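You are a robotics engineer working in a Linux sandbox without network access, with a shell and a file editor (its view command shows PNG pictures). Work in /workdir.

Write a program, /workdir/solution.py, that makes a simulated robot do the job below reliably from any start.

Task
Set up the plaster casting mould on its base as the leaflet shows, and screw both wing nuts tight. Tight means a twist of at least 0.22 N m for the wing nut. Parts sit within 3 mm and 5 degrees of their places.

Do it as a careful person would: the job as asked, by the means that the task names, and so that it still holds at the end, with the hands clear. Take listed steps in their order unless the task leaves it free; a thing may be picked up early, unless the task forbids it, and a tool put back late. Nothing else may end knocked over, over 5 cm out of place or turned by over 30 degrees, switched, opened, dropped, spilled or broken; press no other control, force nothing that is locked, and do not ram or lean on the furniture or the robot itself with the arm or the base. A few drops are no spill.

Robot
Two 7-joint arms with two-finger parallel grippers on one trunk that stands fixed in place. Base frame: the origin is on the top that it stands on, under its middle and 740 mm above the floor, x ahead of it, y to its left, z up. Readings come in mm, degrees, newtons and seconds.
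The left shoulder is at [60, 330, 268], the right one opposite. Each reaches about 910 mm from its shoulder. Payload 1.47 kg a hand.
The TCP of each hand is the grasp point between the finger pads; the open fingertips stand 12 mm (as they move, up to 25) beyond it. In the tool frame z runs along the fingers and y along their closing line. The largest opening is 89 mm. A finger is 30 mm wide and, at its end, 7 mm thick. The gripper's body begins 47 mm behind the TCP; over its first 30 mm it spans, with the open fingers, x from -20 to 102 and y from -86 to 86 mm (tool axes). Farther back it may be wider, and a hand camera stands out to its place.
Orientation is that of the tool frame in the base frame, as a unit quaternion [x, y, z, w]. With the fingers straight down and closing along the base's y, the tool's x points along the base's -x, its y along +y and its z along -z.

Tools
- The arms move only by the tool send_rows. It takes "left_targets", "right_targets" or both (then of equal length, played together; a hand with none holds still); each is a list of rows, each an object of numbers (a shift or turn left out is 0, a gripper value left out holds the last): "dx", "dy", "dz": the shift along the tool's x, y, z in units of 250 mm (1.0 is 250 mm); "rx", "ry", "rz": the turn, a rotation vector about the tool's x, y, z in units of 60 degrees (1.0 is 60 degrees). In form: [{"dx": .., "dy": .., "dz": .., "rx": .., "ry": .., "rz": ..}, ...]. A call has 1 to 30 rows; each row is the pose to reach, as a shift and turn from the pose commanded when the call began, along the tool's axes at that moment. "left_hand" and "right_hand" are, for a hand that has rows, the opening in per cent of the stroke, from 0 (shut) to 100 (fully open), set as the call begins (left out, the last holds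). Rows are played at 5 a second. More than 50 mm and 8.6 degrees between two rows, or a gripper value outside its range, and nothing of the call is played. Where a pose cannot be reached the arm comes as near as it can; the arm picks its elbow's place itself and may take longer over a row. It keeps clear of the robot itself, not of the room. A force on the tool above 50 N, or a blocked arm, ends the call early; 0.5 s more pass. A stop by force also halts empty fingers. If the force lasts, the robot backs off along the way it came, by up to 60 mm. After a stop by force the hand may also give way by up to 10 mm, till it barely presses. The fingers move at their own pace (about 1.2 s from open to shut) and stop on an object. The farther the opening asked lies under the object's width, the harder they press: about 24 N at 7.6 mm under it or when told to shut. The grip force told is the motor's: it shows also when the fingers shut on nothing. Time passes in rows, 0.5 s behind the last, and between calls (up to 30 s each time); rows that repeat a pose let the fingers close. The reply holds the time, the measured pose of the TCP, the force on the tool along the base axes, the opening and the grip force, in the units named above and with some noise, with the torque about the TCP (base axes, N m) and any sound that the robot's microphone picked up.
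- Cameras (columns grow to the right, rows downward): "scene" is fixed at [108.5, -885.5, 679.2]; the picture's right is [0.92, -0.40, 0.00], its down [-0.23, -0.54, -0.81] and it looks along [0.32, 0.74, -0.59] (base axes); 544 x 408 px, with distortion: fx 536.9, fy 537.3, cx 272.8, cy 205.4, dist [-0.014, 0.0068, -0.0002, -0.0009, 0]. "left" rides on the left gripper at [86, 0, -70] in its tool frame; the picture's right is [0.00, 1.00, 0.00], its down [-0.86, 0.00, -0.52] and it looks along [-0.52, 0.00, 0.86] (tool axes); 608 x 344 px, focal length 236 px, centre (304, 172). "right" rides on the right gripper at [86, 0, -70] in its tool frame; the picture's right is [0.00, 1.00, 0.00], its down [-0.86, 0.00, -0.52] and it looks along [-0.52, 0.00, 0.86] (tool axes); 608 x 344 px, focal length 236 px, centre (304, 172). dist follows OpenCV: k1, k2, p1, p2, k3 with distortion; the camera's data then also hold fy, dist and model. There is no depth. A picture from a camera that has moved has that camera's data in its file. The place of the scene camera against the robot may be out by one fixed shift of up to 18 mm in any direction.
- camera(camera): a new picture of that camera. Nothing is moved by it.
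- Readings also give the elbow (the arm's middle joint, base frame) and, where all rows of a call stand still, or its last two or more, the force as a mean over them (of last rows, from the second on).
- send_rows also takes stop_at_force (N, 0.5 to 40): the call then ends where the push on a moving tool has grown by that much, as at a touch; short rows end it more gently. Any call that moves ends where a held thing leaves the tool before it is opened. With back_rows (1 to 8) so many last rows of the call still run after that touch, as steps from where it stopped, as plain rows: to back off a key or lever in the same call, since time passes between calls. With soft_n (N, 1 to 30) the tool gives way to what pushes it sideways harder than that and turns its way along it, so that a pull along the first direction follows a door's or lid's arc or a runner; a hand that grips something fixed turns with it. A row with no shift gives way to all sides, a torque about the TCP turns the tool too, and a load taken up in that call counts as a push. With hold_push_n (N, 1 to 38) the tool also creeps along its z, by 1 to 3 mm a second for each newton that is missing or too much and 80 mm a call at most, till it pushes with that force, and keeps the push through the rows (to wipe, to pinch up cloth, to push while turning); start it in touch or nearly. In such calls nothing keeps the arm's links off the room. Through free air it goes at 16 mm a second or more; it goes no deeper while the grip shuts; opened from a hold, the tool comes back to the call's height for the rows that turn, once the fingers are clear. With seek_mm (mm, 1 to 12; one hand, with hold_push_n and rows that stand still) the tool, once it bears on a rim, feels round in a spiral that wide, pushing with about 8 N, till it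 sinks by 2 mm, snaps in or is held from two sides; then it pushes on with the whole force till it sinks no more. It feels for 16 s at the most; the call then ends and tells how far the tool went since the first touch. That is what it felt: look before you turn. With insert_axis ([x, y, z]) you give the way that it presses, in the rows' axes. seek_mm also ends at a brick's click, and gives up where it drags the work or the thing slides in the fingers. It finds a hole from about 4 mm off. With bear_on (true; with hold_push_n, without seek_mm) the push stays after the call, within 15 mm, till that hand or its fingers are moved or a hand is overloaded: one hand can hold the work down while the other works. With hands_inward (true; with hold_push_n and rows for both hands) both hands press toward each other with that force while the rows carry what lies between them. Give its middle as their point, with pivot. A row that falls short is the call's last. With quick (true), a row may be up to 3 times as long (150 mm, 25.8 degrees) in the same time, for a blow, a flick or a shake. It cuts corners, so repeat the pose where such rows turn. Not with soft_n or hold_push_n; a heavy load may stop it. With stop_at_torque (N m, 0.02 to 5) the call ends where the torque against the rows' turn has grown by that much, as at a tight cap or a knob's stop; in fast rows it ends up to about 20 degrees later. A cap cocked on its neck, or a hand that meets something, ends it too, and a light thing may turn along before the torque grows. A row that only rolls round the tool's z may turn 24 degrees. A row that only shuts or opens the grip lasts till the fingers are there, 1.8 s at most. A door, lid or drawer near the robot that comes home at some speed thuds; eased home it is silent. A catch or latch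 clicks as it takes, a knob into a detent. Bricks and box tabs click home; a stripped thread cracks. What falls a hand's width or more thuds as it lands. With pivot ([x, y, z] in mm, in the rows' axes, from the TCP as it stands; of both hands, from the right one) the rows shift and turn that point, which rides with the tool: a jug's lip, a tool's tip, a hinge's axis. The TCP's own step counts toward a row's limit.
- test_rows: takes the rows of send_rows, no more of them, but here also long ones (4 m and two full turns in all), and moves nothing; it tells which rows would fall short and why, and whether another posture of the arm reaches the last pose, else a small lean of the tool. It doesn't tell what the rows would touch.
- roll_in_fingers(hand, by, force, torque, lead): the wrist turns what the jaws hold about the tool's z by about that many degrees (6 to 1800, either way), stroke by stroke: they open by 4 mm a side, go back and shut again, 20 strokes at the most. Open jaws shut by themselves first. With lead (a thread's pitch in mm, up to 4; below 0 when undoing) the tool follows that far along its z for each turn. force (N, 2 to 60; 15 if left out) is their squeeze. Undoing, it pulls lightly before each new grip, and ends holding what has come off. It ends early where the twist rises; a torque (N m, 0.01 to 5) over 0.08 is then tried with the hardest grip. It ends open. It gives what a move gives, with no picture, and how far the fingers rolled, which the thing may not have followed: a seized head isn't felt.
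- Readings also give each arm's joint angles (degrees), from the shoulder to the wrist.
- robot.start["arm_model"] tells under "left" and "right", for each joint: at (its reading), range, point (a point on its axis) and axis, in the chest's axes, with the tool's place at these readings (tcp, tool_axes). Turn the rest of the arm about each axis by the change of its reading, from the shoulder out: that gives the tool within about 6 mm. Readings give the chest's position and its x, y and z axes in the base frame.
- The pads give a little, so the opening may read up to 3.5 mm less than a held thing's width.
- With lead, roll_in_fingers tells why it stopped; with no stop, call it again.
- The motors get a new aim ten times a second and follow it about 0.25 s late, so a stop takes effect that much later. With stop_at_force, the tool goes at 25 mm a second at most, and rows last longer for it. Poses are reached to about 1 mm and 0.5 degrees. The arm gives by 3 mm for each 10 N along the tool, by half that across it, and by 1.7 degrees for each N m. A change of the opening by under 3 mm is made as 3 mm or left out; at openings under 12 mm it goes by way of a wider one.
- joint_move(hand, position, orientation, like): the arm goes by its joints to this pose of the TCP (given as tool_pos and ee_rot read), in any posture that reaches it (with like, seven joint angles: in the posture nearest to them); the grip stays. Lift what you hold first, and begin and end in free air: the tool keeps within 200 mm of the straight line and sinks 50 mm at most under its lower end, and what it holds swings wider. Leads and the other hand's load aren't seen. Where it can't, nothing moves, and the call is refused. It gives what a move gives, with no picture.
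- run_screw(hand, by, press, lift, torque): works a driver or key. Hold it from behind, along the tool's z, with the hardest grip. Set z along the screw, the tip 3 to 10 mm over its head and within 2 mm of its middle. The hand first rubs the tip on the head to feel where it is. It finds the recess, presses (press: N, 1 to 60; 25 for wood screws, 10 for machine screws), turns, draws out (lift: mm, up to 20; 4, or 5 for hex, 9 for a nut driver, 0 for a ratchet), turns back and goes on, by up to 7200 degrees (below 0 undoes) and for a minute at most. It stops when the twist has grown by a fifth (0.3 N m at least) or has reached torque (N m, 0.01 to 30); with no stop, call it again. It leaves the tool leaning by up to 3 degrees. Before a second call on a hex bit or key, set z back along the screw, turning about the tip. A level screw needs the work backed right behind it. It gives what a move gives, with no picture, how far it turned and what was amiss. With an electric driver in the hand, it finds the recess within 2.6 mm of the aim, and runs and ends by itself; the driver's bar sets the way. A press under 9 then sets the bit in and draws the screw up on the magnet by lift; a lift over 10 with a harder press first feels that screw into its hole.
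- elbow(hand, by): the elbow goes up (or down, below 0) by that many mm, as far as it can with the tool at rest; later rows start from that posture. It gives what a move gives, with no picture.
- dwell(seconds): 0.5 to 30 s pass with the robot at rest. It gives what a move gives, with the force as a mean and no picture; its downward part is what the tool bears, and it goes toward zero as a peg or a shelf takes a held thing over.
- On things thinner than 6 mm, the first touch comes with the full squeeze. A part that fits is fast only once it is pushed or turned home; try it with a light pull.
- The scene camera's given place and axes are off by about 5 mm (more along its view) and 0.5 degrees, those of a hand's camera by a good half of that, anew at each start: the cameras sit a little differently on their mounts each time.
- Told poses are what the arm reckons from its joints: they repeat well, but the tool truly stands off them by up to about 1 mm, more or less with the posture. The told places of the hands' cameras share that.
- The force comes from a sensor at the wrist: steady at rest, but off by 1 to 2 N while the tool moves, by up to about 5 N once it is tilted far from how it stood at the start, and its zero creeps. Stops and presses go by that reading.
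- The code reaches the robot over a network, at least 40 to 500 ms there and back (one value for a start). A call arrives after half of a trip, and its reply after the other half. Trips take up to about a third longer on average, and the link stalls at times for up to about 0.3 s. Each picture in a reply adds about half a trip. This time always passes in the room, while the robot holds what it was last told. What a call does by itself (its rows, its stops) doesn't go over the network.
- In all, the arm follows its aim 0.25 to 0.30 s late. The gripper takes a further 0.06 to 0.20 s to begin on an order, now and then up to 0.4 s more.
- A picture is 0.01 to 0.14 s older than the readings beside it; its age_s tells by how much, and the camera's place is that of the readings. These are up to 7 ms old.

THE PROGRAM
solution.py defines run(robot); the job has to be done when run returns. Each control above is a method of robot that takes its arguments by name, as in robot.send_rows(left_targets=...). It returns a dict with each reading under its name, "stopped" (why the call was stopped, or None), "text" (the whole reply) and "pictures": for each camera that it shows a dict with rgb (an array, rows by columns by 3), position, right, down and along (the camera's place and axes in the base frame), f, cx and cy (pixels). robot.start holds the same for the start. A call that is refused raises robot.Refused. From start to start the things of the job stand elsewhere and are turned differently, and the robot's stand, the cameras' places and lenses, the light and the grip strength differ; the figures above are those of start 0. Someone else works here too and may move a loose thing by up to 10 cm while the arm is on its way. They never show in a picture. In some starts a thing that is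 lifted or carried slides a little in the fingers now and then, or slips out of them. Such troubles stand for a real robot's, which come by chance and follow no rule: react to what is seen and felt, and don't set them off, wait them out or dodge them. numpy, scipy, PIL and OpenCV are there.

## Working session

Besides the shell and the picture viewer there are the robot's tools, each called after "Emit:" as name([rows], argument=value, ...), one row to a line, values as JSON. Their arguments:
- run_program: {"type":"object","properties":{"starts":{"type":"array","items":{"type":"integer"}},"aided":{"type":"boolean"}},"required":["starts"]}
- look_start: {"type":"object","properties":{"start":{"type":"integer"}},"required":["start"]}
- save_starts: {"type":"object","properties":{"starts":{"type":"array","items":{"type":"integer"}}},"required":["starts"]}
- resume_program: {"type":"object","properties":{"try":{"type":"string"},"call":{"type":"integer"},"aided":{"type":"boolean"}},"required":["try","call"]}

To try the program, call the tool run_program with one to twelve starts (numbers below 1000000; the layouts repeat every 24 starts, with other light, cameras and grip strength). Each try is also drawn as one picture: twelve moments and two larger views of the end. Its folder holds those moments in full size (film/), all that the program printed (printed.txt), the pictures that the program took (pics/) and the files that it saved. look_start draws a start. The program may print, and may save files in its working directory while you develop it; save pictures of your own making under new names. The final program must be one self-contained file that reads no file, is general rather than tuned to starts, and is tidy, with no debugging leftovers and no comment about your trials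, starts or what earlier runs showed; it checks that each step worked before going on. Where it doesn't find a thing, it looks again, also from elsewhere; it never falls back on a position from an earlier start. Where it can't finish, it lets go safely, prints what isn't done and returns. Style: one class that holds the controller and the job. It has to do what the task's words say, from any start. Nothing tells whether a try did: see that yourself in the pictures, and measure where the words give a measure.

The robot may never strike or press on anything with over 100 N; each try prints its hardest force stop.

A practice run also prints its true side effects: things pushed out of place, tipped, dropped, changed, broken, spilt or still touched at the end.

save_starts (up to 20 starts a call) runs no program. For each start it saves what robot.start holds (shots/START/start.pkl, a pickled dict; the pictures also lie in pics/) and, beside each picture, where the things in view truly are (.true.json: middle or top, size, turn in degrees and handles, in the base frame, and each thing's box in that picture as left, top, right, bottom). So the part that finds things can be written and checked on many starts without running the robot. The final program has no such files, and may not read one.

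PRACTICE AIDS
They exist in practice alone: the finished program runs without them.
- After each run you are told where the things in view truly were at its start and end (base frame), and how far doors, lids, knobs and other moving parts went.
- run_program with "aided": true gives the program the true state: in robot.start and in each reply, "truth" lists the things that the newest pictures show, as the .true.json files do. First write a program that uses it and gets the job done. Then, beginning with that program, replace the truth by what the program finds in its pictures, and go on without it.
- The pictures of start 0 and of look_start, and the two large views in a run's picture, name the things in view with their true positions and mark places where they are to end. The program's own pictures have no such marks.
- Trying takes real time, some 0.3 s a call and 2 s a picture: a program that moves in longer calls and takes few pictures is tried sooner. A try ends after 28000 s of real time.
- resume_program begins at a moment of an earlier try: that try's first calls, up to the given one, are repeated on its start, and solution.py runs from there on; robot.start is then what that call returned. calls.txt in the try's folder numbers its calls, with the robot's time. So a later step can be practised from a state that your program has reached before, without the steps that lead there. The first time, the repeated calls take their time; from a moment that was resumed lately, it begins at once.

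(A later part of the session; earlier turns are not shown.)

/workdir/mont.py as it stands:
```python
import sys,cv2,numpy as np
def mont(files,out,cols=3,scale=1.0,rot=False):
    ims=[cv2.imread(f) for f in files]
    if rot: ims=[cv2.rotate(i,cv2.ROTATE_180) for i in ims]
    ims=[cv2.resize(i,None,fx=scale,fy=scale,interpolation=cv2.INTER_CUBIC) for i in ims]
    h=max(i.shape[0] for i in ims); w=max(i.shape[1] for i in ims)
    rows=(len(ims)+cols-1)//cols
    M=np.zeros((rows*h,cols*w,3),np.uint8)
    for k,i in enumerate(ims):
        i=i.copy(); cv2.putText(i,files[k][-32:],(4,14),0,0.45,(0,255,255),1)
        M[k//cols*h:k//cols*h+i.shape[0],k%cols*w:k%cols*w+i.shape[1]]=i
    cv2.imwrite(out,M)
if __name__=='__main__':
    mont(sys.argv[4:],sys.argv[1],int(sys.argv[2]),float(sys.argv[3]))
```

View /tmp/m.png

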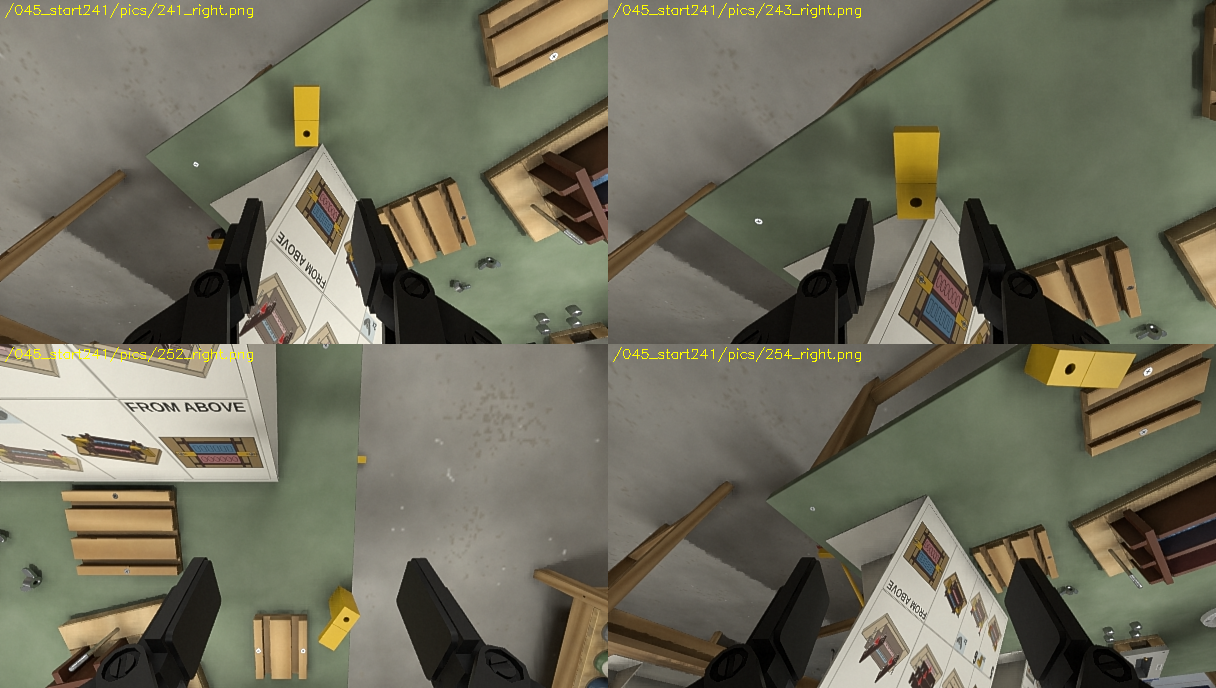

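Emit:
run_program(starts=[252,253,254,255,256,257,258,259,260,261,262,263], aided=false)

```text
start 252: the program ran to its end; ended at 1157 s after 523 calls; force stops 0; side effects: none; picture: runs/046_start252/film.png
truly, at the start (base frame, mm): mould base middle [238.0, -119.0, 44.0], turned -95.0 degrees; pink bead mould middle [278.0, 67.0, 10.0], turned -2.0 degrees; blue dentil mould middle [225.0, 188.0, 10.0], turned 167.0 degrees; long board middle [417.0, -115.0, 31.0], turned -90.0 degrees; long board middle [457.0, -115.0, 31.0], turned -90.0 degrees; long board middle [497.0, -115.0, 31.0], turned -90.0 degrees; end board middle [280.0, -304.0, 28.0], turned 0.0 degrees; clamp block middle [379.0, -397.0, 27.0], turned 124.0 degrees; end board middle [280.0, -346.0, 28.0], turned 0.0 degrees; clamp block middle [452.0, -249.0, 27.0], turned 163.0 degrees; wing nut middle [484.0, 117.0, 8.0], turned 160.0 degrees; wing nut middle [419.0, 33.0, 8.0], turned 124.0 degrees; mould leaflet middle [624.0, -115.0, 133.0], turned -90.0 degrees
truly, at the end (base frame, mm): mould base middle [238.0, -121.0, 44.0], turned -95.0 degrees; pink bead mould middle [209.0, -118.0, 28.0], turned 85.0 degrees; blue dentil mould middle [267.0, -123.0, 28.0], turned -95.0 degrees; long board middle [238.0, -120.0, 38.0], turned 85.0 degrees; long board middle [296.0, -126.0, 38.0], turned -95.0 degrees; long board middle [181.0, -115.0, 38.0], turned -95.0 degrees; end board middle [232.0, -191.0, 40.0], turned -5.0 degrees; clamp block middle [230.0, -217.0, 45.0], turned 83.0 degrees; end board middle [245.0, -50.0, 40.0], turned 174.0 degrees; clamp block middle [248.0, -24.0, 45.0], turned -95.0 degrees; wing nut middle [248.0, -9.0, 82.0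], turned -79.0 degrees; wing nut middle [228.0, -232.0, 82.0], turned -83.0 degrees; dimmer knob middle [320.0, 344.0, 7.0], turned -90.0 degrees; dimmer knob middle [260.0, 344.0, 7.0], turned -90.0 degrees; dimmer knob middle [320.0, 290.0, 7.0], turned -90.0 degrees; dimmer knob middle [260.0, 290.0, 7.0], turned -90.0 degrees
A wing nut is tight, at 0.40 N m.
A wing nut is tight, at 0.32 N m.
The mould is set up and both wing nuts are tight.

start 253: the program ran to its end; ended at 1236 s after 638 calls; force stops 0; side effects: none; picture: runs/046_start253/film.png
truly, at the start (base frame, mm): mould base middle [257.0, -169.0, 44.0], turned 109.0 degrees; pink bead mould middle [265.0, 27.0, 10.0], turned 0.0 degrees; blue dentil mould middle [141.0, 140.0, 10.0], turned 108.0 degrees; long board middle [417.0, -165.0, 31.0], turned -90.0 degrees; long board middle [457.0, -165.0, 31.0], turned -90.0 degrees; long board middle [497.0, -165.0, 31.0], turned -90.0 degrees; end board middle [280.0, -354.0, 28.0], turned 0.0 degrees; clamp block middle [438.0, -305.0, 27.0], turned 170.0 degrees; end board middle [280.0, -396.0, 28.0], turned 0.0 degrees; clamp block middle [406.0, -436.0, 27.0], turned -166.0 degrees; wing nut middle [426.0, 82.0, 8.0], turned 21.0 degrees; wing nut middle [455.0, 196.0, 8.0], turned 13.0 degrees; mould leaflet middle [622.0, -164.0, 133.0], turned -89.0 degrees
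truly, at the end (base frame, mm): mould base middle [260.0, -181.0, 44.0], turned 108.0 degrees; pink bead mould middle [232.0, -190.0, 28.0], turned -72.0 degrees; blue dentil mould middle [287.0, -172.0, 28.0], turned 107.0 degrees; long board middle [204.0, -199.0, 38.0], turned 108.0 degrees; long board middle [315.0, -164.0, 38.0], turned 108.0 degrees; long board middle [260.0, -182.0, 38.0], turned 107.0 degrees; end board middle [239.0, -114.0, 40.0], turned 18.0 degrees; clamp block middle [230.0, -89.0, 45.0], turned -72.0 degrees; end board middle [281.0, -249.0, 40.0], turned 18.0 degrees; clamp block middle [289.0, -273.0, 45.0], turned 107.0 degrees; wing nut middle [294.0, -288.0, 82.0], turned -139.0 degrees; wing nut middle [225.0, -75.0, 82.0], turned -115.0 degrees; dimmer knob middle [320.0, 294.0, 7.0], turned -90.0 degrees; grid frame middle [363.0, 494.0, 4.0], turned -90.0 degrees; cover plate middle [447.0, 487.0, 10.0], turned -90.0 degrees; dimmer knob middle [320.0, 240.0, 7.0], turned -90.0 degrees
Setback: the end board doesn't seem to sit in its place
Setback: the grip on the end board failed
A wing nut is tight, at 0.33 N m.
A wing nut is tight, at 0.32 N m.
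The mould is set up and both wing nuts are tight.

start 254: the program ran to its end; ended at 1364 s after 569 calls; force stops 0; side effects: none; picture: runs/046_start254/film.png
truly, at the start (base frame, mm): mould base middle [294.0, -255.0, 44.0], turned -92.0 degrees; pink bead mould middle [278.0, -50.0, 10.0], turned 6.0 degrees; blue dentil mould middle [163.0, 82.0, 10.0], turned -170.0 degrees; long board middle [417.0, -265.0, 31.0], turned -90.0 degrees; long board middle [457.0, -265.0, 31.0], turned -90.0 degrees; long board middle [497.0, -265.0, 31.0], turned -90.0 degrees; end board middle [280.0, -454.0, 28.0], turned 0.0 degrees; clamp block middle [411.0, -453.0, 27.0], turned 21.0 degrees; end board middle [280.0, -496.0, 28.0], turned 0.0 degrees; clamp block middle [471.0, -523.0, 27.0], turned -129.0 degrees; wing nut middle [90.0, -243.0, 8.0], turned 97.0 degrees; wing nut middle [411.0, -47.0, 8.0], turned 162.0 degrees; mould leaflet middle [624.0, -265.0, 133.0], turned -90.0 degrees; dimmer knob middle [320.0, 140.0, 7.0], turned -90.0 degrees; dimmer knob middle [260.0, 140.0, 7.0], turned -90.0 degrees; dimmer knob middle [320.0, 194.0, 7.0], turned -90.0 degrees
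truly, at the end (base frame, mm): mould base middle [294.0, -255.0, 44.0], turned -93.0 degrees; pink bead mould middle [264.0, -254.0, 28.0], turned -92.0 degrees; blue dentil mould middle [322.0, -257.0, 28.0], turned 88.0 degrees; long board middle [235.0, -252.0, 38.0], turned -93.0 degrees; long board middle [351.0, -258.0, 38.0], turned 87.0 degrees; long board middle [293.0, -255.0, 38.0], turned 87.0 degrees; end board middle [296.0, -185.0, 40.0], turned -3.0 degrees; clamp block middle [299.0, -159.0, 45.0], turned -93.0 degrees; end board middle [291.0, -325.0, 40.0], turned 177.0 degrees; clamp block middle [290.0, -352.0, 45.0], turned 87.0 degrees; wing nut middle [299.0, -143.0, 82.0], turned -144.0 degrees; wing nut middle [288.0, -367.0, 82.0], turned 56.0 degrees; grid frame middle [363.0, 394.0, 4.0], turned -90.0 degrees; cover plate middle [447.0, 387.0, 10.0], turned -90.0 degrees; dimmer knob middle [320.0, 194.0, 7.0], turned -90.0 degrees; dimmer knob middle [260.0, 194.0, 7.0], turned -90.0 degrees
A wing nut is tight, at 0.40 N m.
A wing nut is tight, at 0.32 N m.
The mould is set up and both wing nuts are tight.

start 255: the program ran to its end; ended at 1200 s after 610 calls; force stops 0; side effects: none; picture: runs/046_start255/film.png
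truly, at the start (base frame, mm): mould base middle [222.0, -137.0, 44.0], turned -177.0 degrees; pink bead mould middle [350.0, 104.0, 10.0], turned 6.0 degrees; blue dentil mould middle [55.0, 107.0, 10.0], turned -163.0 degrees; long board middle [417.0, -115.0, 31.0], turned -90.0 degrees; long board middle [457.0, -115.0, 31.0], turned -90.0 degrees; long board middle [497.0, -115.0, 31.0], turned -90.0 degrees; end board middle [280.0, -304.0, 28.0], turned 0.0 degrees; clamp block middle [338.0, -397.0, 27.0], turned -145.0 degrees; end board middle [280.0, -346.0, 28.0], turned 0.0 degrees; clamp block middle [434.0, -386.0, 27.0], turned 167.0 degrees; wing nut middle [490.0, 21.0, 8.0], turned 106.0 degrees; wing nut middle [384.0, 33.0, 8.0], turned 41.0 degrees; mould leaflet middle [623.0, -108.0, 133.0], turned -91.0 degrees
truly, at the end (base frame, mm): mould base middle [220.0, -136.0, 44.0], turned -176.0 degrees; pink bead mould middle [217.0, -106.0, 28.0], turned 4.0 degrees; blue dentil mould middle [221.0, -164.0, 28.0], turned 4.0 degrees; long board middle [220.0, -135.0, 38.0], turned 4.0 degrees; long board middle [216.0, -77.0, 38.0], turned -176.0 degrees; long board middle [224.0, -193.0, 38.0], turned 4.0 degrees; end board middle [149.0, -140.0, 40.0], turned 94.0 degrees; clamp block middle [316.0, -130.0, 45.0], turned -175.0 degrees; end board middle [290.0, -130.0, 40.0], turned 94.0 degrees; clamp block middle [123.0, -141.0, 45.0], turned 3.0 degrees; wing nut middle [331.0, -128.0, 82.0], turned 141.0 degrees; wing nut middle [108.0, -143.0, 82.0], turned 81.0 degrees; grid frame middle [363.0, 544.0, 4.0], turned -90.0 degrees; cover plate middle [447.0, 537.0, 10.0], turned -90.0 degrees; switch leaflet middle [624.0, 540.0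, 133.0], turned -90.0 degrees
Setback: the blue mould slipped out of the fingers
A wing nut is tight, at 0.36 N m.
A wing nut is tight, at 0.32 N m.
The mould is set up and both wing nuts are tight.

start 256: the program ran to its end; ended at 1069 s after 560 calls; force stops 0; side effects: none; picture: runs/046_start256/film.png
truly, at the start (base frame, mm): mould base middle [226.0, -115.0, 44.0], turned 179.0 degrees; pink bead mould middle [415.0, 201.0, 10.0], turned -155.0 degrees; blue dentil mould middle [256.0, 152.0, 10.0], turned 7.0 degrees; long board middle [417.0, -115.0, 31.0], turned -90.0 degrees; long board middle [457.0, -115.0, 31.0], turned -90.0 degrees; long board middle [497.0, -115.0, 31.0], turned -90.0 degrees; end board middle [280.0, -304.0, 28.0], turned 0.0 degrees; clamp block middle [457.0, -256.0, 27.0], turned 143.0 degrees; end board middle [280.0, -346.0, 28.0], turned 0.0 degrees; clamp block middle [447.0, -410.0, 27.0], turned 17.0 degrees; wing nut middle [447.0, 22.0, 8.0], turned -158.0 degrees; wing nut middle [88.0, 165.0, 8.0], turned 120.0 degrees; mould leaflet middle [624.0, -115.0, 133.0], turned -90.0 degrees
truly, at the end (base frame, mm): mould base middle [226.0, -114.0, 44.0], turned 179.0 degrees; pink bead mould middle [226.0, -143.0, 28.0], turned 179.0 degrees; blue dentil mould middle [227.0, -85.0, 28.0], turned -1.0 degrees; long board middle [226.0, -113.0, 38.0], turned 179.0 degrees; long board middle [225.0, -171.0, 38.0], turned 179.0 degrees; long board middle [227.0, -55.0, 38.0], turned 179.0 degrees; end board middle [156.0, -112.0, 40.0], turned 89.0 degrees; clamp block middle [130.0, -112.0, 45.0], turned 0.0 degrees; end board middle [296.0, -114.0, 40.0], turned -91.0 degrees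; clamp block middle [322.0, -115.0, 45.0], turned 179.0 degrees; wing nut middle [114.0, -112.0, 82.0], turned 77.0 degrees; wing nut middle [338.0, -116.0, 82.0], turned 136.0 degrees; dimmer knob middle [320.0, 344.0, 7.0], turned -90.0 degrees; dimmer knob middle [260.0, 344.0, 7.0], turned -90.0 degrees; dimmer knob middle [320.0, 290.0, 7.0], turned -90.0 degrees; dimmer knob middle [260.0, 290.0, 7.0], turned -90.0 degrees
A wing nut is tight, at 0.34 N m.
A wing nut is tight, at 0.35 N m.
The mould is set up and both wing nuts are tight.

start 257: the program ran to its end; ended at 977 s after 521 calls; force stops 0; side effects: none; picture: runs/046_start257/film.png
truly, at the start (base frame, mm): mould base middle [269.0, -321.0, 44.0], turned -94.0 degrees; pink bead mould middle [307.0, -116.0, 10.0], turned 2.0 degrees; blue dentil mould middle [221.0, -6.0, 10.0], turned 124.0 degrees; long board middle [417.0, -315.0, 31.0], turned -90.0 degrees; long board middle [457.0, -315.0, 31.0], turned -90.0 degrees; long board middle [497.0, -315.0, 31.0], turned -90.0 degrees; end board middle [280.0, -504.0, 28.0], turned 0.0 degrees; clamp block middle [435.0, -457.0, 27.0], turned 161.0 degrees; end board middle [280.0, -546.0, 28.0], turned 0.0 degrees; clamp block middle [412.0, -528.0, 27.0], turned -157.0 degrees; wing nut middle [413.0, -76.0, 8.0], turned 41.0 degrees; wing nut middle [409.0, -154.0, 8.0], turned 7.0 degrees; dimmer knob middle [320.0, 90.0, 7.0], turned -90.0 degrees; dimmer knob middle [260.0, 90.0, 7.0], turned -90.0 degrees; dimmer knob middle [320.0, 144.0, 7.0], turned -90.0 degrees; mould leaflet middle [624.0, -315.0, 133.0], turned -90.0 degrees
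truly, at the end (base frame, mm): mould base middle [269.0, -321.0, 44.0], turned -94.0 degrees; pink bead mould middle [240.0, -318.0, 28.0], turned 86.0 degrees; blue dentil mould middle [298.0, -323.0, 28.0], turned -94.0 degrees; long board middle [327.0, -325.0, 38.0], turned 86.0 degrees; long board middle [211.0, -316.0, 38.0], turned 86.0 degrees; long board middle [269.0, -320.0, 38.0], turned -94.0 degrees; end board middle [275.0, -250.0, 40.0], turned -4.0 degrees; clamp block middle [276.0, -224.0, 45.0], turned -94.0 degrees; end board middle [265.0, -390.0, 40.0], turned 176.0 degrees; clamp block middle [262.0, -417.0, 45.0], turned 86.0 degrees; wing nut middle [277.0, -209.0, 82.0], turned 42.0 degrees; wing nut middle [261.0, -432.0, 82.0], turned 43.0 degrees; grid frame middle [363.0, 344.0, 4.0], turned -90.0 degrees; dimmer module middle [359.0, 552.0, 22.0], turned -90.0 degrees; cover plate middle [447.0, 337.0, 10.0], turned -90.0 degrees; dimmer module middle [225.0, 552.0, 22.0], turned -90.0 degrees
A wing nut is tight, at 0.38 N m.
A wing nut is tight, at 0.40 N m.
The mould is set up and both wing nuts are tight.

start 258: the program ran to its end; ended at 1325 s after 579 calls; force stops 0; side effects: none; picture: runs/046_start258/film.png
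truly, at the start (base frame, mm): mould base middle [208.0, -114.0, 44.0], turned 6.0 degrees; pink bead mould middle [158.0, 38.0, 10.0], turned -7.0 degrees; blue dentil mould middle [99.0, 151.0, 10.0], turned -89.0 degrees; long board middle [417.0, -115.0, 31.0], turned -90.0 degrees; long board middle [457.0, -115.0, 31.0], turned -90.0 degrees; long board middle [497.0, -115.0, 31.0], turned -90.0 degrees; end board middle [280.0, -304.0, 28.0], turned 0.0 degrees; clamp block middle [408.0, -291.0, 27.0], turned -83.0 degrees; end board middle [280.0, -346.0, 28.0], turned 0.0 degrees; clamp block middle [483.0, -278.0, 27.0], turned 63.0 degrees; wing nut middle [378.0, 229.0, 8.0], turned -77.0 degrees; mould leaflet middle [624.0, -115.0, 133.0], turned -90.0 degrees
truly, at the end (base frame, mm): mould base middle [209.0, -113.0, 44.0], turned 6.0 degrees; pink bead mould middle [206.0, -84.0, 28.0], turned 6.0 degrees; blue dentil mould middle [211.0, -142.0, 28.0], turned -174.0 degrees; long board middle [203.0, -55.0, 38.0], turned 6.0 degrees; long board middle [214.0, -171.0, 38.0], turned -174.0 degrees; long board middle [209.0, -113.0, 38.0], turned 6.0 degrees; end board middle [138.0, -120.0, 40.0], turned 95.0 degrees; clamp block middle [305.0, -103.0, 45.0], turned -174.0 degrees; end board middle [279.0, -106.0, 40.0], turned -85.0 degrees; clamp block middle [114.0, -122.0, 45.0], turned 5.0 degrees; wing nut middle [320.0, -102.0, 82.0], turned 142.0 degrees; wing nut middle [97.0, -124.0, 82.0], turned -113.0 degrees; dimmer knob middle [320.0, 344.0, 7.0], turned -90.0 degrees; dimmer knob middle [260.0, 344.0, 7.0], turned -90.0 degrees; dimmer knob middle [320.0, 290.0, 7.0], turned -90.0 degrees; dimmer knob middle [260.0, 290.0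, 7.0], turned -90.0 degrees
Setback: the long board doesn't seem to sit in its place
A wing nut is tight, at 0.29 N m.
Setback: the wing nut slipped out of the fingers
A wing nut is tight, at 0.31 N m.
The mould is set up and both wing nuts are tight.

start 259: the program ran to its end; ended at 1212 s after 576 calls; force stops 0; side effects: none; picture: runs/046_start259/film.png
truly, at the start (base frame, mm): mould base middle [247.0, -122.0, 44.0], turned -75.0 degrees; pink bead mould middle [293.0, 113.0, 10.0], turned -17.0 degrees; long board middle [417.0, -115.0, 31.0], turned -90.0 degrees; long board middle [457.0, -115.0, 31.0], turned -90.0 degrees; long board middle [497.0, -115.0, 31.0], turned -90.0 degrees; end board middle [280.0, -304.0, 28.0], turned 0.0 degrees; clamp block middle [295.0, -393.0, 27.0], turned -12.0 degrees; end board middle [280.0, -346.0, 28.0], turned 0.0 degrees; clamp block middle [411.0, -367.0, 27.0], turned -151.0 degrees; wing nut middle [418.0, 257.0, 8.0], turned 169.0 degrees; wing nut middle [484.0, 121.0, 8.0], turned 16.0 degrees; mould leaflet middle [624.0, -115.0, 133.0], turned -90.0 degrees
truly, at the end (base frame, mm): mould base middle [247.0, -122.0, 44.0], turned -76.0 degrees; pink bead mould middle [219.0, -129.0, 28.0], turned 104.0 degrees; blue dentil mould middle [275.0, -115.0, 28.0], turned 104.0 degrees; long board middle [303.0, -108.0, 38.0], turned -76.0 degrees; long board middle [191.0, -136.0, 38.0], turned -76.0 degrees; long board middle [247.0, -122.0, 38.0], turned 104.0 degrees; end board middle [265.0, -191.0, 40.0], turned -166.0 degrees; clamp block middle [224.0, -29.0, 45.0], turned -77.0 degrees; end board middle [229.0, -54.0, 40.0], turned -166.0 degrees; clamp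 block middle [271.0, -215.0, 45.0], turned 104.0 degrees; wing nut middle [220.0, -13.0, 82.0], turned -1.0 degrees; wing nut middle [275.0, -230.0, 82.0], turned -150.0 degrees; dimmer knob middle [260.0, 344.0, 7.0], turned -90.0 degrees; dimmer knob middle [320.0, 290.0, 7.0], turned -90.0 degrees; dimmer knob middle [260.0, 290.0, 7.0], turned -90.0 degrees; switch leaflet middle [624.0, 540.0, 133.0], turned -90.0 degrees
Setback: the end board slipped out of the fingers
Setback: the wing nut is not where it was
A wing nut is tight, at 0.33 N m.
A wing nut is tight, at 0.33 N m.
The mould is set up and both wing nuts are tight.

start 260: the program ran to its end; ended at 1040 s after 512 calls; force stops 0; side effects: none; picture: runs/046_start260/film.png
truly, at the start (base frame, mm): mould base middle [282.0, -174.0, 44.0], turned -79.0 degrees; pink bead mould middle [253.0, 180.0, 10.0], turned 2.0 degrees; blue dentil mould middle [283.0, 106.0, 10.0], turned -2.0 degrees; long board middle [417.0, -165.0, 31.0], turned -90.0 degrees; long board middle [457.0, -165.0, 31.0], turned -90.0 degrees; long board middle [497.0, -165.0, 31.0], turned -90.0 degrees; end board middle [280.0, -354.0, 28.0], turned 0.0 degrees; clamp block middle [220.0, -433.0, 27.0], turned -169.0 degrees; end board middle [280.0, -396.0, 28.0], turned 0.0 degrees; clamp block middle [451.0, -319.0, 27.0], turned -27.0 degrees; wing nut middle [419.0, 63.0, 8.0], turned 51.0 degrees; mould leaflet middle [624.0, -181.0, 133.0], turned -90.0 degrees; dimmer knob middle [320.0, 240.0, 7.0], turned -90.0 degrees
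truly, at the end (base frame, mm): mould base middle [282.0, -175.0, 44.0], turned -80.0 degrees; pink bead mould middle [254.0, -180.0, 28.0], turned 100.0 degrees; blue dentil mould middle [312.0, -170.0, 28.0], turned -80.0 degrees; long board middle [226.0, -185.0, 38.0], turned 100.0 degrees; long board middle [283.0, -175.0, 38.0], turned -80.0 degrees; long board middle [340.0, -165.0, 38.0], turned -80.0 degrees; end board middle [271.0, -105.0, 40.0], turned 10.0 degrees; clamp block middle [265.0, -80.0, 45.0], turned -80.0 degrees; end board middle [295.0, -244.0, 40.0], turned 10.0 degrees; clamp block middle [300.0, -270.0, 45.0], turned 100.0 degrees; switch leaflet middle [624.0, 490.0, 133.0], turned -90.0 degrees
A wing nut is tight, at 0.31 N m.
A wing nut is tight, at 0.37 N m.
The mould is set up and both wing nuts are tight.

start 261: the program ran to its end; ended at 1108 s after 550 calls; force stops 0; side effects: none; picture: runs/046_start261/film.png
truly, at the start (base frame, mm): mould base middle [254.0, -193.0, 44.0], turned -92.0 degrees; pink bead mould middle [432.0, 125.0, 10.0], turned -30.0 degrees; long board middle [417.0, -215.0, 31.0], turned -90.0 degrees; long board middle [457.0, -215.0, 31.0], turned -90.0 degrees; long board middle [497.0, -215.0, 31.0], turned -90.0 degrees; end board middle [280.0, -404.0, 28.0], turned 0.0 degrees; clamp block middle [442.0, -424.0, 27.0], turned 131.0 degrees; end board middle [280.0, -446.0, 28.0], turned 0.0 degrees; clamp block middle [346.0, -498.0, 27.0], turned 141.0 degrees; wing nut middle [386.0, -64.0, 8.0], turned -55.0 degrees; wing nut middle [280.0, 10.0, 8.0], turned -109.0 degrees; mould leaflet middle [623.0, -227.0, 133.0], turned -91.0 degrees; dimmer knob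 middle [320.0, 190.0, 7.0], turned -90.0 degrees; dimmer knob middle [320.0, 244.0, 7.0], turned -90.0 degrees
truly, at the end (base frame, mm): mould base middle [254.0, -192.0, 44.0], turned -93.0 degrees; pink bead mould middle [225.0, -190.0, 28.0], turned 87.0 degrees; blue dentil mould middle [283.0, -194.0, 28.0], turned 87.0 degrees; long board middle [254.0, -192.0, 38.0], turned 88.0 degrees; long board middle [196.0, -189.0, 38.0], turned 88.0 degrees; long board middle [312.0, -194.0, 38.0], turned 87.0 degrees; end board middle [251.0, -262.0, 40.0], turned -3.0 degrees; clamp block middle [250.0, -289.0, 45.0], turned 87.0 degrees; end board middle [257.0, -121.0, 40.0], turned -3.0 degrees; clamp block middle [259.0, -96.0, 45.0], turned -93.0 degrees; wing nut middle [249.0, -304.0, 82.0], turned 46.0 degrees; wing nut middle [259.0, -80.0, 82.0], turned -14.0 degrees; grid frame middle [363.0, 444.0, 4.0], turned -90.0 degrees; cover plate middle [447.0, 437.0, 10.0], turned -90.0 degrees; dimmer knob middle [320.0, 244.0, 7.0], turned -90.0 degrees; dimmer knob middle [260.0, 244.0, 7.0], turned -90.0 degrees
Setback: the blue mould slipped out of the fingers
A wing nut is tight, at 0.35 N m.
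A wing nut is tight, at 0.37 N m.
The mould is set up and both wing nuts are tight.

start 262: the program ran to its end; ended at 980 s after 519 calls; force stops 0; side effects: none; picture: runs/046_start262/film.png
truly, at the start (base frame, mm): mould base middle [207.0, -118.0, 44.0], turned 82.0 degrees; pink bead mould middle [406.0, 243.0, 10.0], turned 63.0 degrees; long board middle [417.0, -165.0, 31.0], turned -90.0 degrees; long board middle [457.0, -165.0, 31.0], turned -90.0 degrees; long board middle [497.0, -165.0, 31.0], turned -90.0 degrees; end board middle [280.0, -354.0, 28.0], turned 0.0 degrees; clamp block middle [437.0, -322.0, 27.0], turned -95.0 degrees; end board middle [280.0, -396.0, 28.0], turned 0.0 degrees; clamp block middle [392.0, -443.0, 27.0], turned -145.0 degrees; wing nut middle [399.0, 122.0, 8.0], turned 68.0 degrees; wing nut middle [378.0, 4.0, 8.0], turned -150.0 degrees; mould leaflet middle [615.0, -156.0, 133.0], turned -90.0 degrees; dimmer knob middle [320.0, 240.0, 7.0], turned -90.0 degrees; dimmer knob middle [260.0, 240.0, 7.0], turned -90.0 degrees
truly, at the end (base frame, mm): mould base middle [209.0, -119.0, 44.0], turned 81.0 degrees; pink bead mould middle [180.0, -115.0, 28.0], turned 81.0 degrees; blue dentil mould middle [238.0, -124.0, 28.0], turned -99.0 degrees; long board middle [152.0, -109.0, 38.0], turned 81.0 degrees; long board middle [209.0, -118.0, 38.0], turned 81.0 degrees; long board middle [266.0, -128.0, 38.0], turned -99.0 degrees; end board middle [220.0, -48.0, 40.0], turned 171.0 degrees; clamp block middle [194.0, -215.0, 45.0], turned 81.0 degrees; end board middle [198.0, -188.0, 40.0], turned -9.0 degrees; clamp block middle [225.0, -24.0, 45.0], turned -99.0 degrees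; wing nut middle [191.0, -230.0, 82.0], turned -90.0 degrees; wing nut middle [227.0, -8.0, 82.0], turned -21.0 degrees; dimmer knob middle [260.0, 294.0, 7.0], turned -90.0 degrees; grid frame middle [363.0, 494.0, 4.0], turned -90.0 degrees; cover plate middle [447.0, 487.0, 10.0], turned -90.0 degrees; dimmer knob middle [260.0, 240.0, 7.0], turned -90.0 degrees
A wing nut is tight, at 0.46 N m.
A wing nut is tight, at 0.39 N m.
The mould is set up and both wing nuts are tight.

start 263: the program ran to its end; ended at 1114 s after 526 calls; force stops 0; side effects: none; picture: runs/046_start263/film.png
truly, at the start (base frame, mm): mould base middle [246.0, -102.0, 44.0], turned 164.0 degrees; blue dentil mould middle [438.0, 236.0, 10.0], turned 176.0 degrees; long board middle [417.0, -115.0, 31.0], turned -90.0 degrees; long board middle [457.0, -115.0, 31.0], turned -90.0 degrees; long board middle [497.0, -115.0, 31.0], turned -90.0 degrees; end board middle [280.0, -304.0, 28.0], turned 0.0 degrees; clamp block middle [481.0, -283.0, 27.0], turned 94.0 degrees; end board middle [280.0, -346.0, 28.0], turned 0.0 degrees; clamp block middle [461.0, -368.0, 27.0], turned 106.0 degrees; wing nut middle [482.0, 109.0, 8.0], turned -86.0 degrees; wing nut middle [426.0, 76.0, 8.0], turned -12.0 degrees; mould leaflet middle [625.0, -108.0, 133.0], turned -90.0 degrees
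truly, at the end (base frame, mm): mould base middle [245.0, -103.0, 44.0], turned 164.0 degrees; pink bead mould middle [236.0, -130.0, 28.0], turned 164.0 degrees; blue dentil mould middle [253.0, -75.0, 28.0], turned -16.0 degrees; long board middle [261.0, -47.0, 38.0], turned 163.0 degrees; long board middle [229.0, -158.0, 38.0], turned 163.0 degrees; long board middle [245.0, -103.0, 38.0], turned -17.0 degrees; end board middle [313.0, -122.0, 40.0], turned 74.0 degrees; clamp block middle [152.0, -74.0, 45.0], turned -16.0 degrees; end board middle [178.0, -82.0, 40.0], turned 74.0 degrees; clamp block middle [338.0, -130.0, 45.0], turned 163.0 degrees; wing nut middle [352.0, -134.0, 82.0], turned -123.0 degrees; wing nut middle [137.0, -71.0, 82.0], turned 0.0 degrees; dimmer knob middle [320.0, 344.0, 7.0], turned -90.0 degrees; dimmer knob middle [320.0, 290.0, 7.0], turned -90.0 degrees; grid frame middle [363.0, 544.0, 4.0], turned -90.0 degrees; cover plate middle [447.0, 537.0, 10.0], turned -90.0 degrees
A wing nut is tight, at 0.39 N m.
A wing nut is tight, at 0.35 N m.
The mould is set up and both wing nuts are tight.
```

View /workdir/runs/046_start260/film.png

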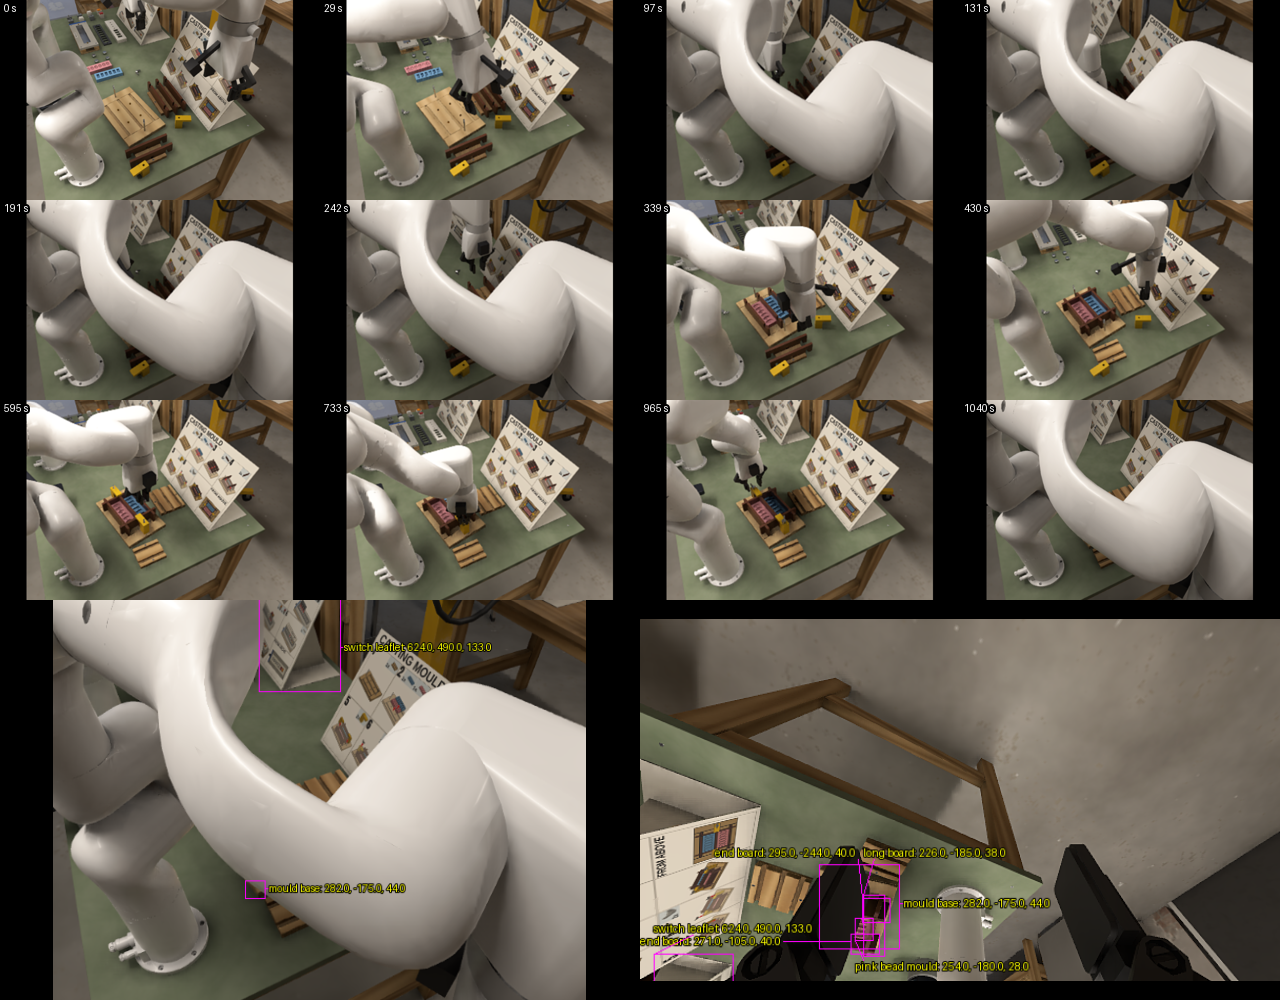

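```bash
cd /workdir; P=runs/046_start260/pics; F=$(ls $P/*.png | tail -4); python mont.py /tmp/m.png 2 1.0 $F; echo $F
```

```text
runs/046_start260/pics/555_right.png runs/046_start260/pics/557_right.png runs/046_start260/pics/559_right.png runs/046_start260/pics/561_right.png
```

View /tmp/m.png

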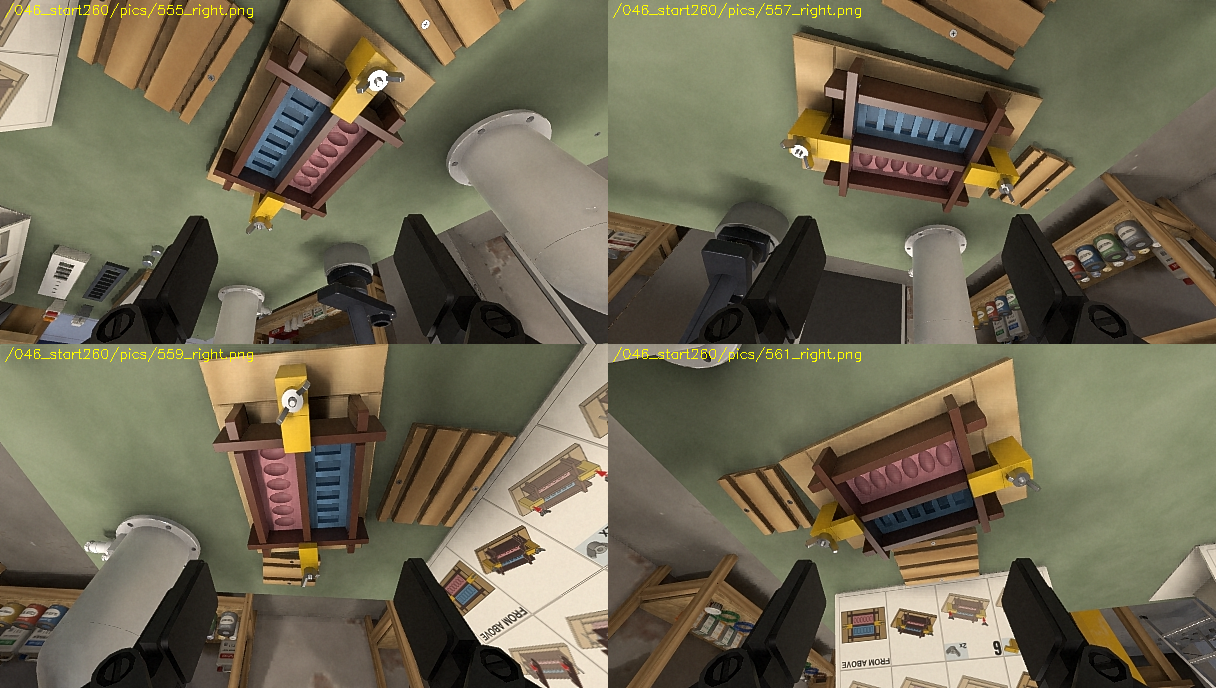

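```bash
cd /workdir; for s in 253 258; do echo == $s; awk '{printf "%s:%s ", $1, substr($4,1,1) substr($4,6,1)}' runs/046_start$s/calls.txt | grep -o "\([0-9]*:j_ [0-9]*:ca \)\{3,\}" | cut -c1-60; ls runs/046_start$s/pics | grep png | sed 's/_left.png/L/;s/_right.png/R/' | tr '\n' ' '; echo; done
```

```text
== 253
2:j_ 3:ca 4:j_ 5:ca 6:j_ 7:ca 
9:j_ 10:ca 11:j_ 12:ca 13:j_ 14:ca 15:j_ 16:ca 
180:j_ 181:ca 182:j_ 183:ca 184:j_ 185:ca 186:j_ 187:ca 188:
202:j_ 203:ca 204:j_ 205:ca 206:j_ 207:ca 208:j_ 209:ca 210:
628:j_ 629:ca 630:j_ 631:ca 632:j_ 633:ca 634:j_ 635:ca 636:
000L 000R 000_scene.png 004L 006L 009L 013R 015R 017R 020R 023R 027R 032L 036L 040L 048R 051R 059R 062R 069R 075R 078R 086R 088R 095R 101R 103R 112R 114R 121R 126R 129R 137R 139R 150R 156R 158R 166R 168R 179R 185R 187R 195R 197R 206R 210R 212R 214R 216R 218R 221R 226R 228R 234R 237R 239R 241R 243R 245R 250R 252R 259R 261R 270R 272R 279R 282R 290R 295R 298R 305R 307R 316R 321R 323R 330R 333R 340R 345R 347R 355R 357R 362R 367R 370R 377R 379R 387R 390R 397R 399R 539R 544R 547R 554R 556R 564R 566R 574R 576R 674R 678R 680R 682R 684R 686R 689R 
== 258
2:j_ 3:ca 4:j_ 5:ca 6:j_ 7:ca 
9:j_ 10:ca 11:j_ 12:ca 13:j_ 14:ca 15:j_ 16:ca 
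105:j_ 106:ca 107:j_ 108:ca 109:j_ 110:ca 111:j_ 112:ca 113:
441:j_ 442:ca 443:j_ 444:ca 445:j_ 446:ca 447:j_ 448:ca 449:
568:j_ 569:ca 570:j_ 571:ca 572:j_ 573:ca 574:j_ 575:ca 576:
000L 000R 000_scene.png 004L 006L 009L 013R 015R 018R 021R 024R 028R 034L 038L 041L 049L 052L 060L 063L 070L 076L 079L 087L 090L 097L 102L 105L 113L 115L 120L 127L 131R 134R 136R 138R 140R 142R 147R 149R 157R 159R 168R 174R 176R 184R 186R 195R 200R 202R 210R 212R 219R 224R 226R 234R 236R 245R 250R 252R 260R 262R 267R 273R 275R 282R 285R 290R 295R 298R 305R 307R 316R 318R 325R 327R 448R 454R 456R 466R 468R 477R 479R 489L 491L 493L 495L 497L 500L 504L 506L 513L 516L 616L 621R 623R 625R 627R 629R 631R 
```

```bash
cd /workdir; P=runs/046_start253/pics; python mont.py /tmp/m.png 3 0.8 $P/195_right.png $P/197_right.png $P/206_right.png $P/210_right.png $P/214_right.png $P/228_right.png $P/234_right.png $P/241_right.png $P/252_right.png; P=runs/046_start258/pics; python mont.py /tmp/m2.png 3 0.8 $P/113_left.png $P/115_left.png $P/120_left.png $P/127_left.png $P/131_right.png $P/136_right.png; sed -n 165,182p runs/046_start253/calls.txt | tr '\n' ';'
```

```text
165 351.1 s camera;166 356.9 s send_rows;167 356.9 s camera;168 361.1 s send_rows;169 364.9 s send_rows;170 368.0 s send_rows;171 372.3 s send_rows;172 373.7 s send_rows;173 374.9 s send_rows;174 375.9 s send_rows;175 376.0 s camera;176 379.5 s send_rows;177 381.1 s joint_move;178 383.0 s send_rows;179 383.1 s camera;180 385.5 s joint_move;181 385.6 s camera;182 387.8 s joint_move;
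```

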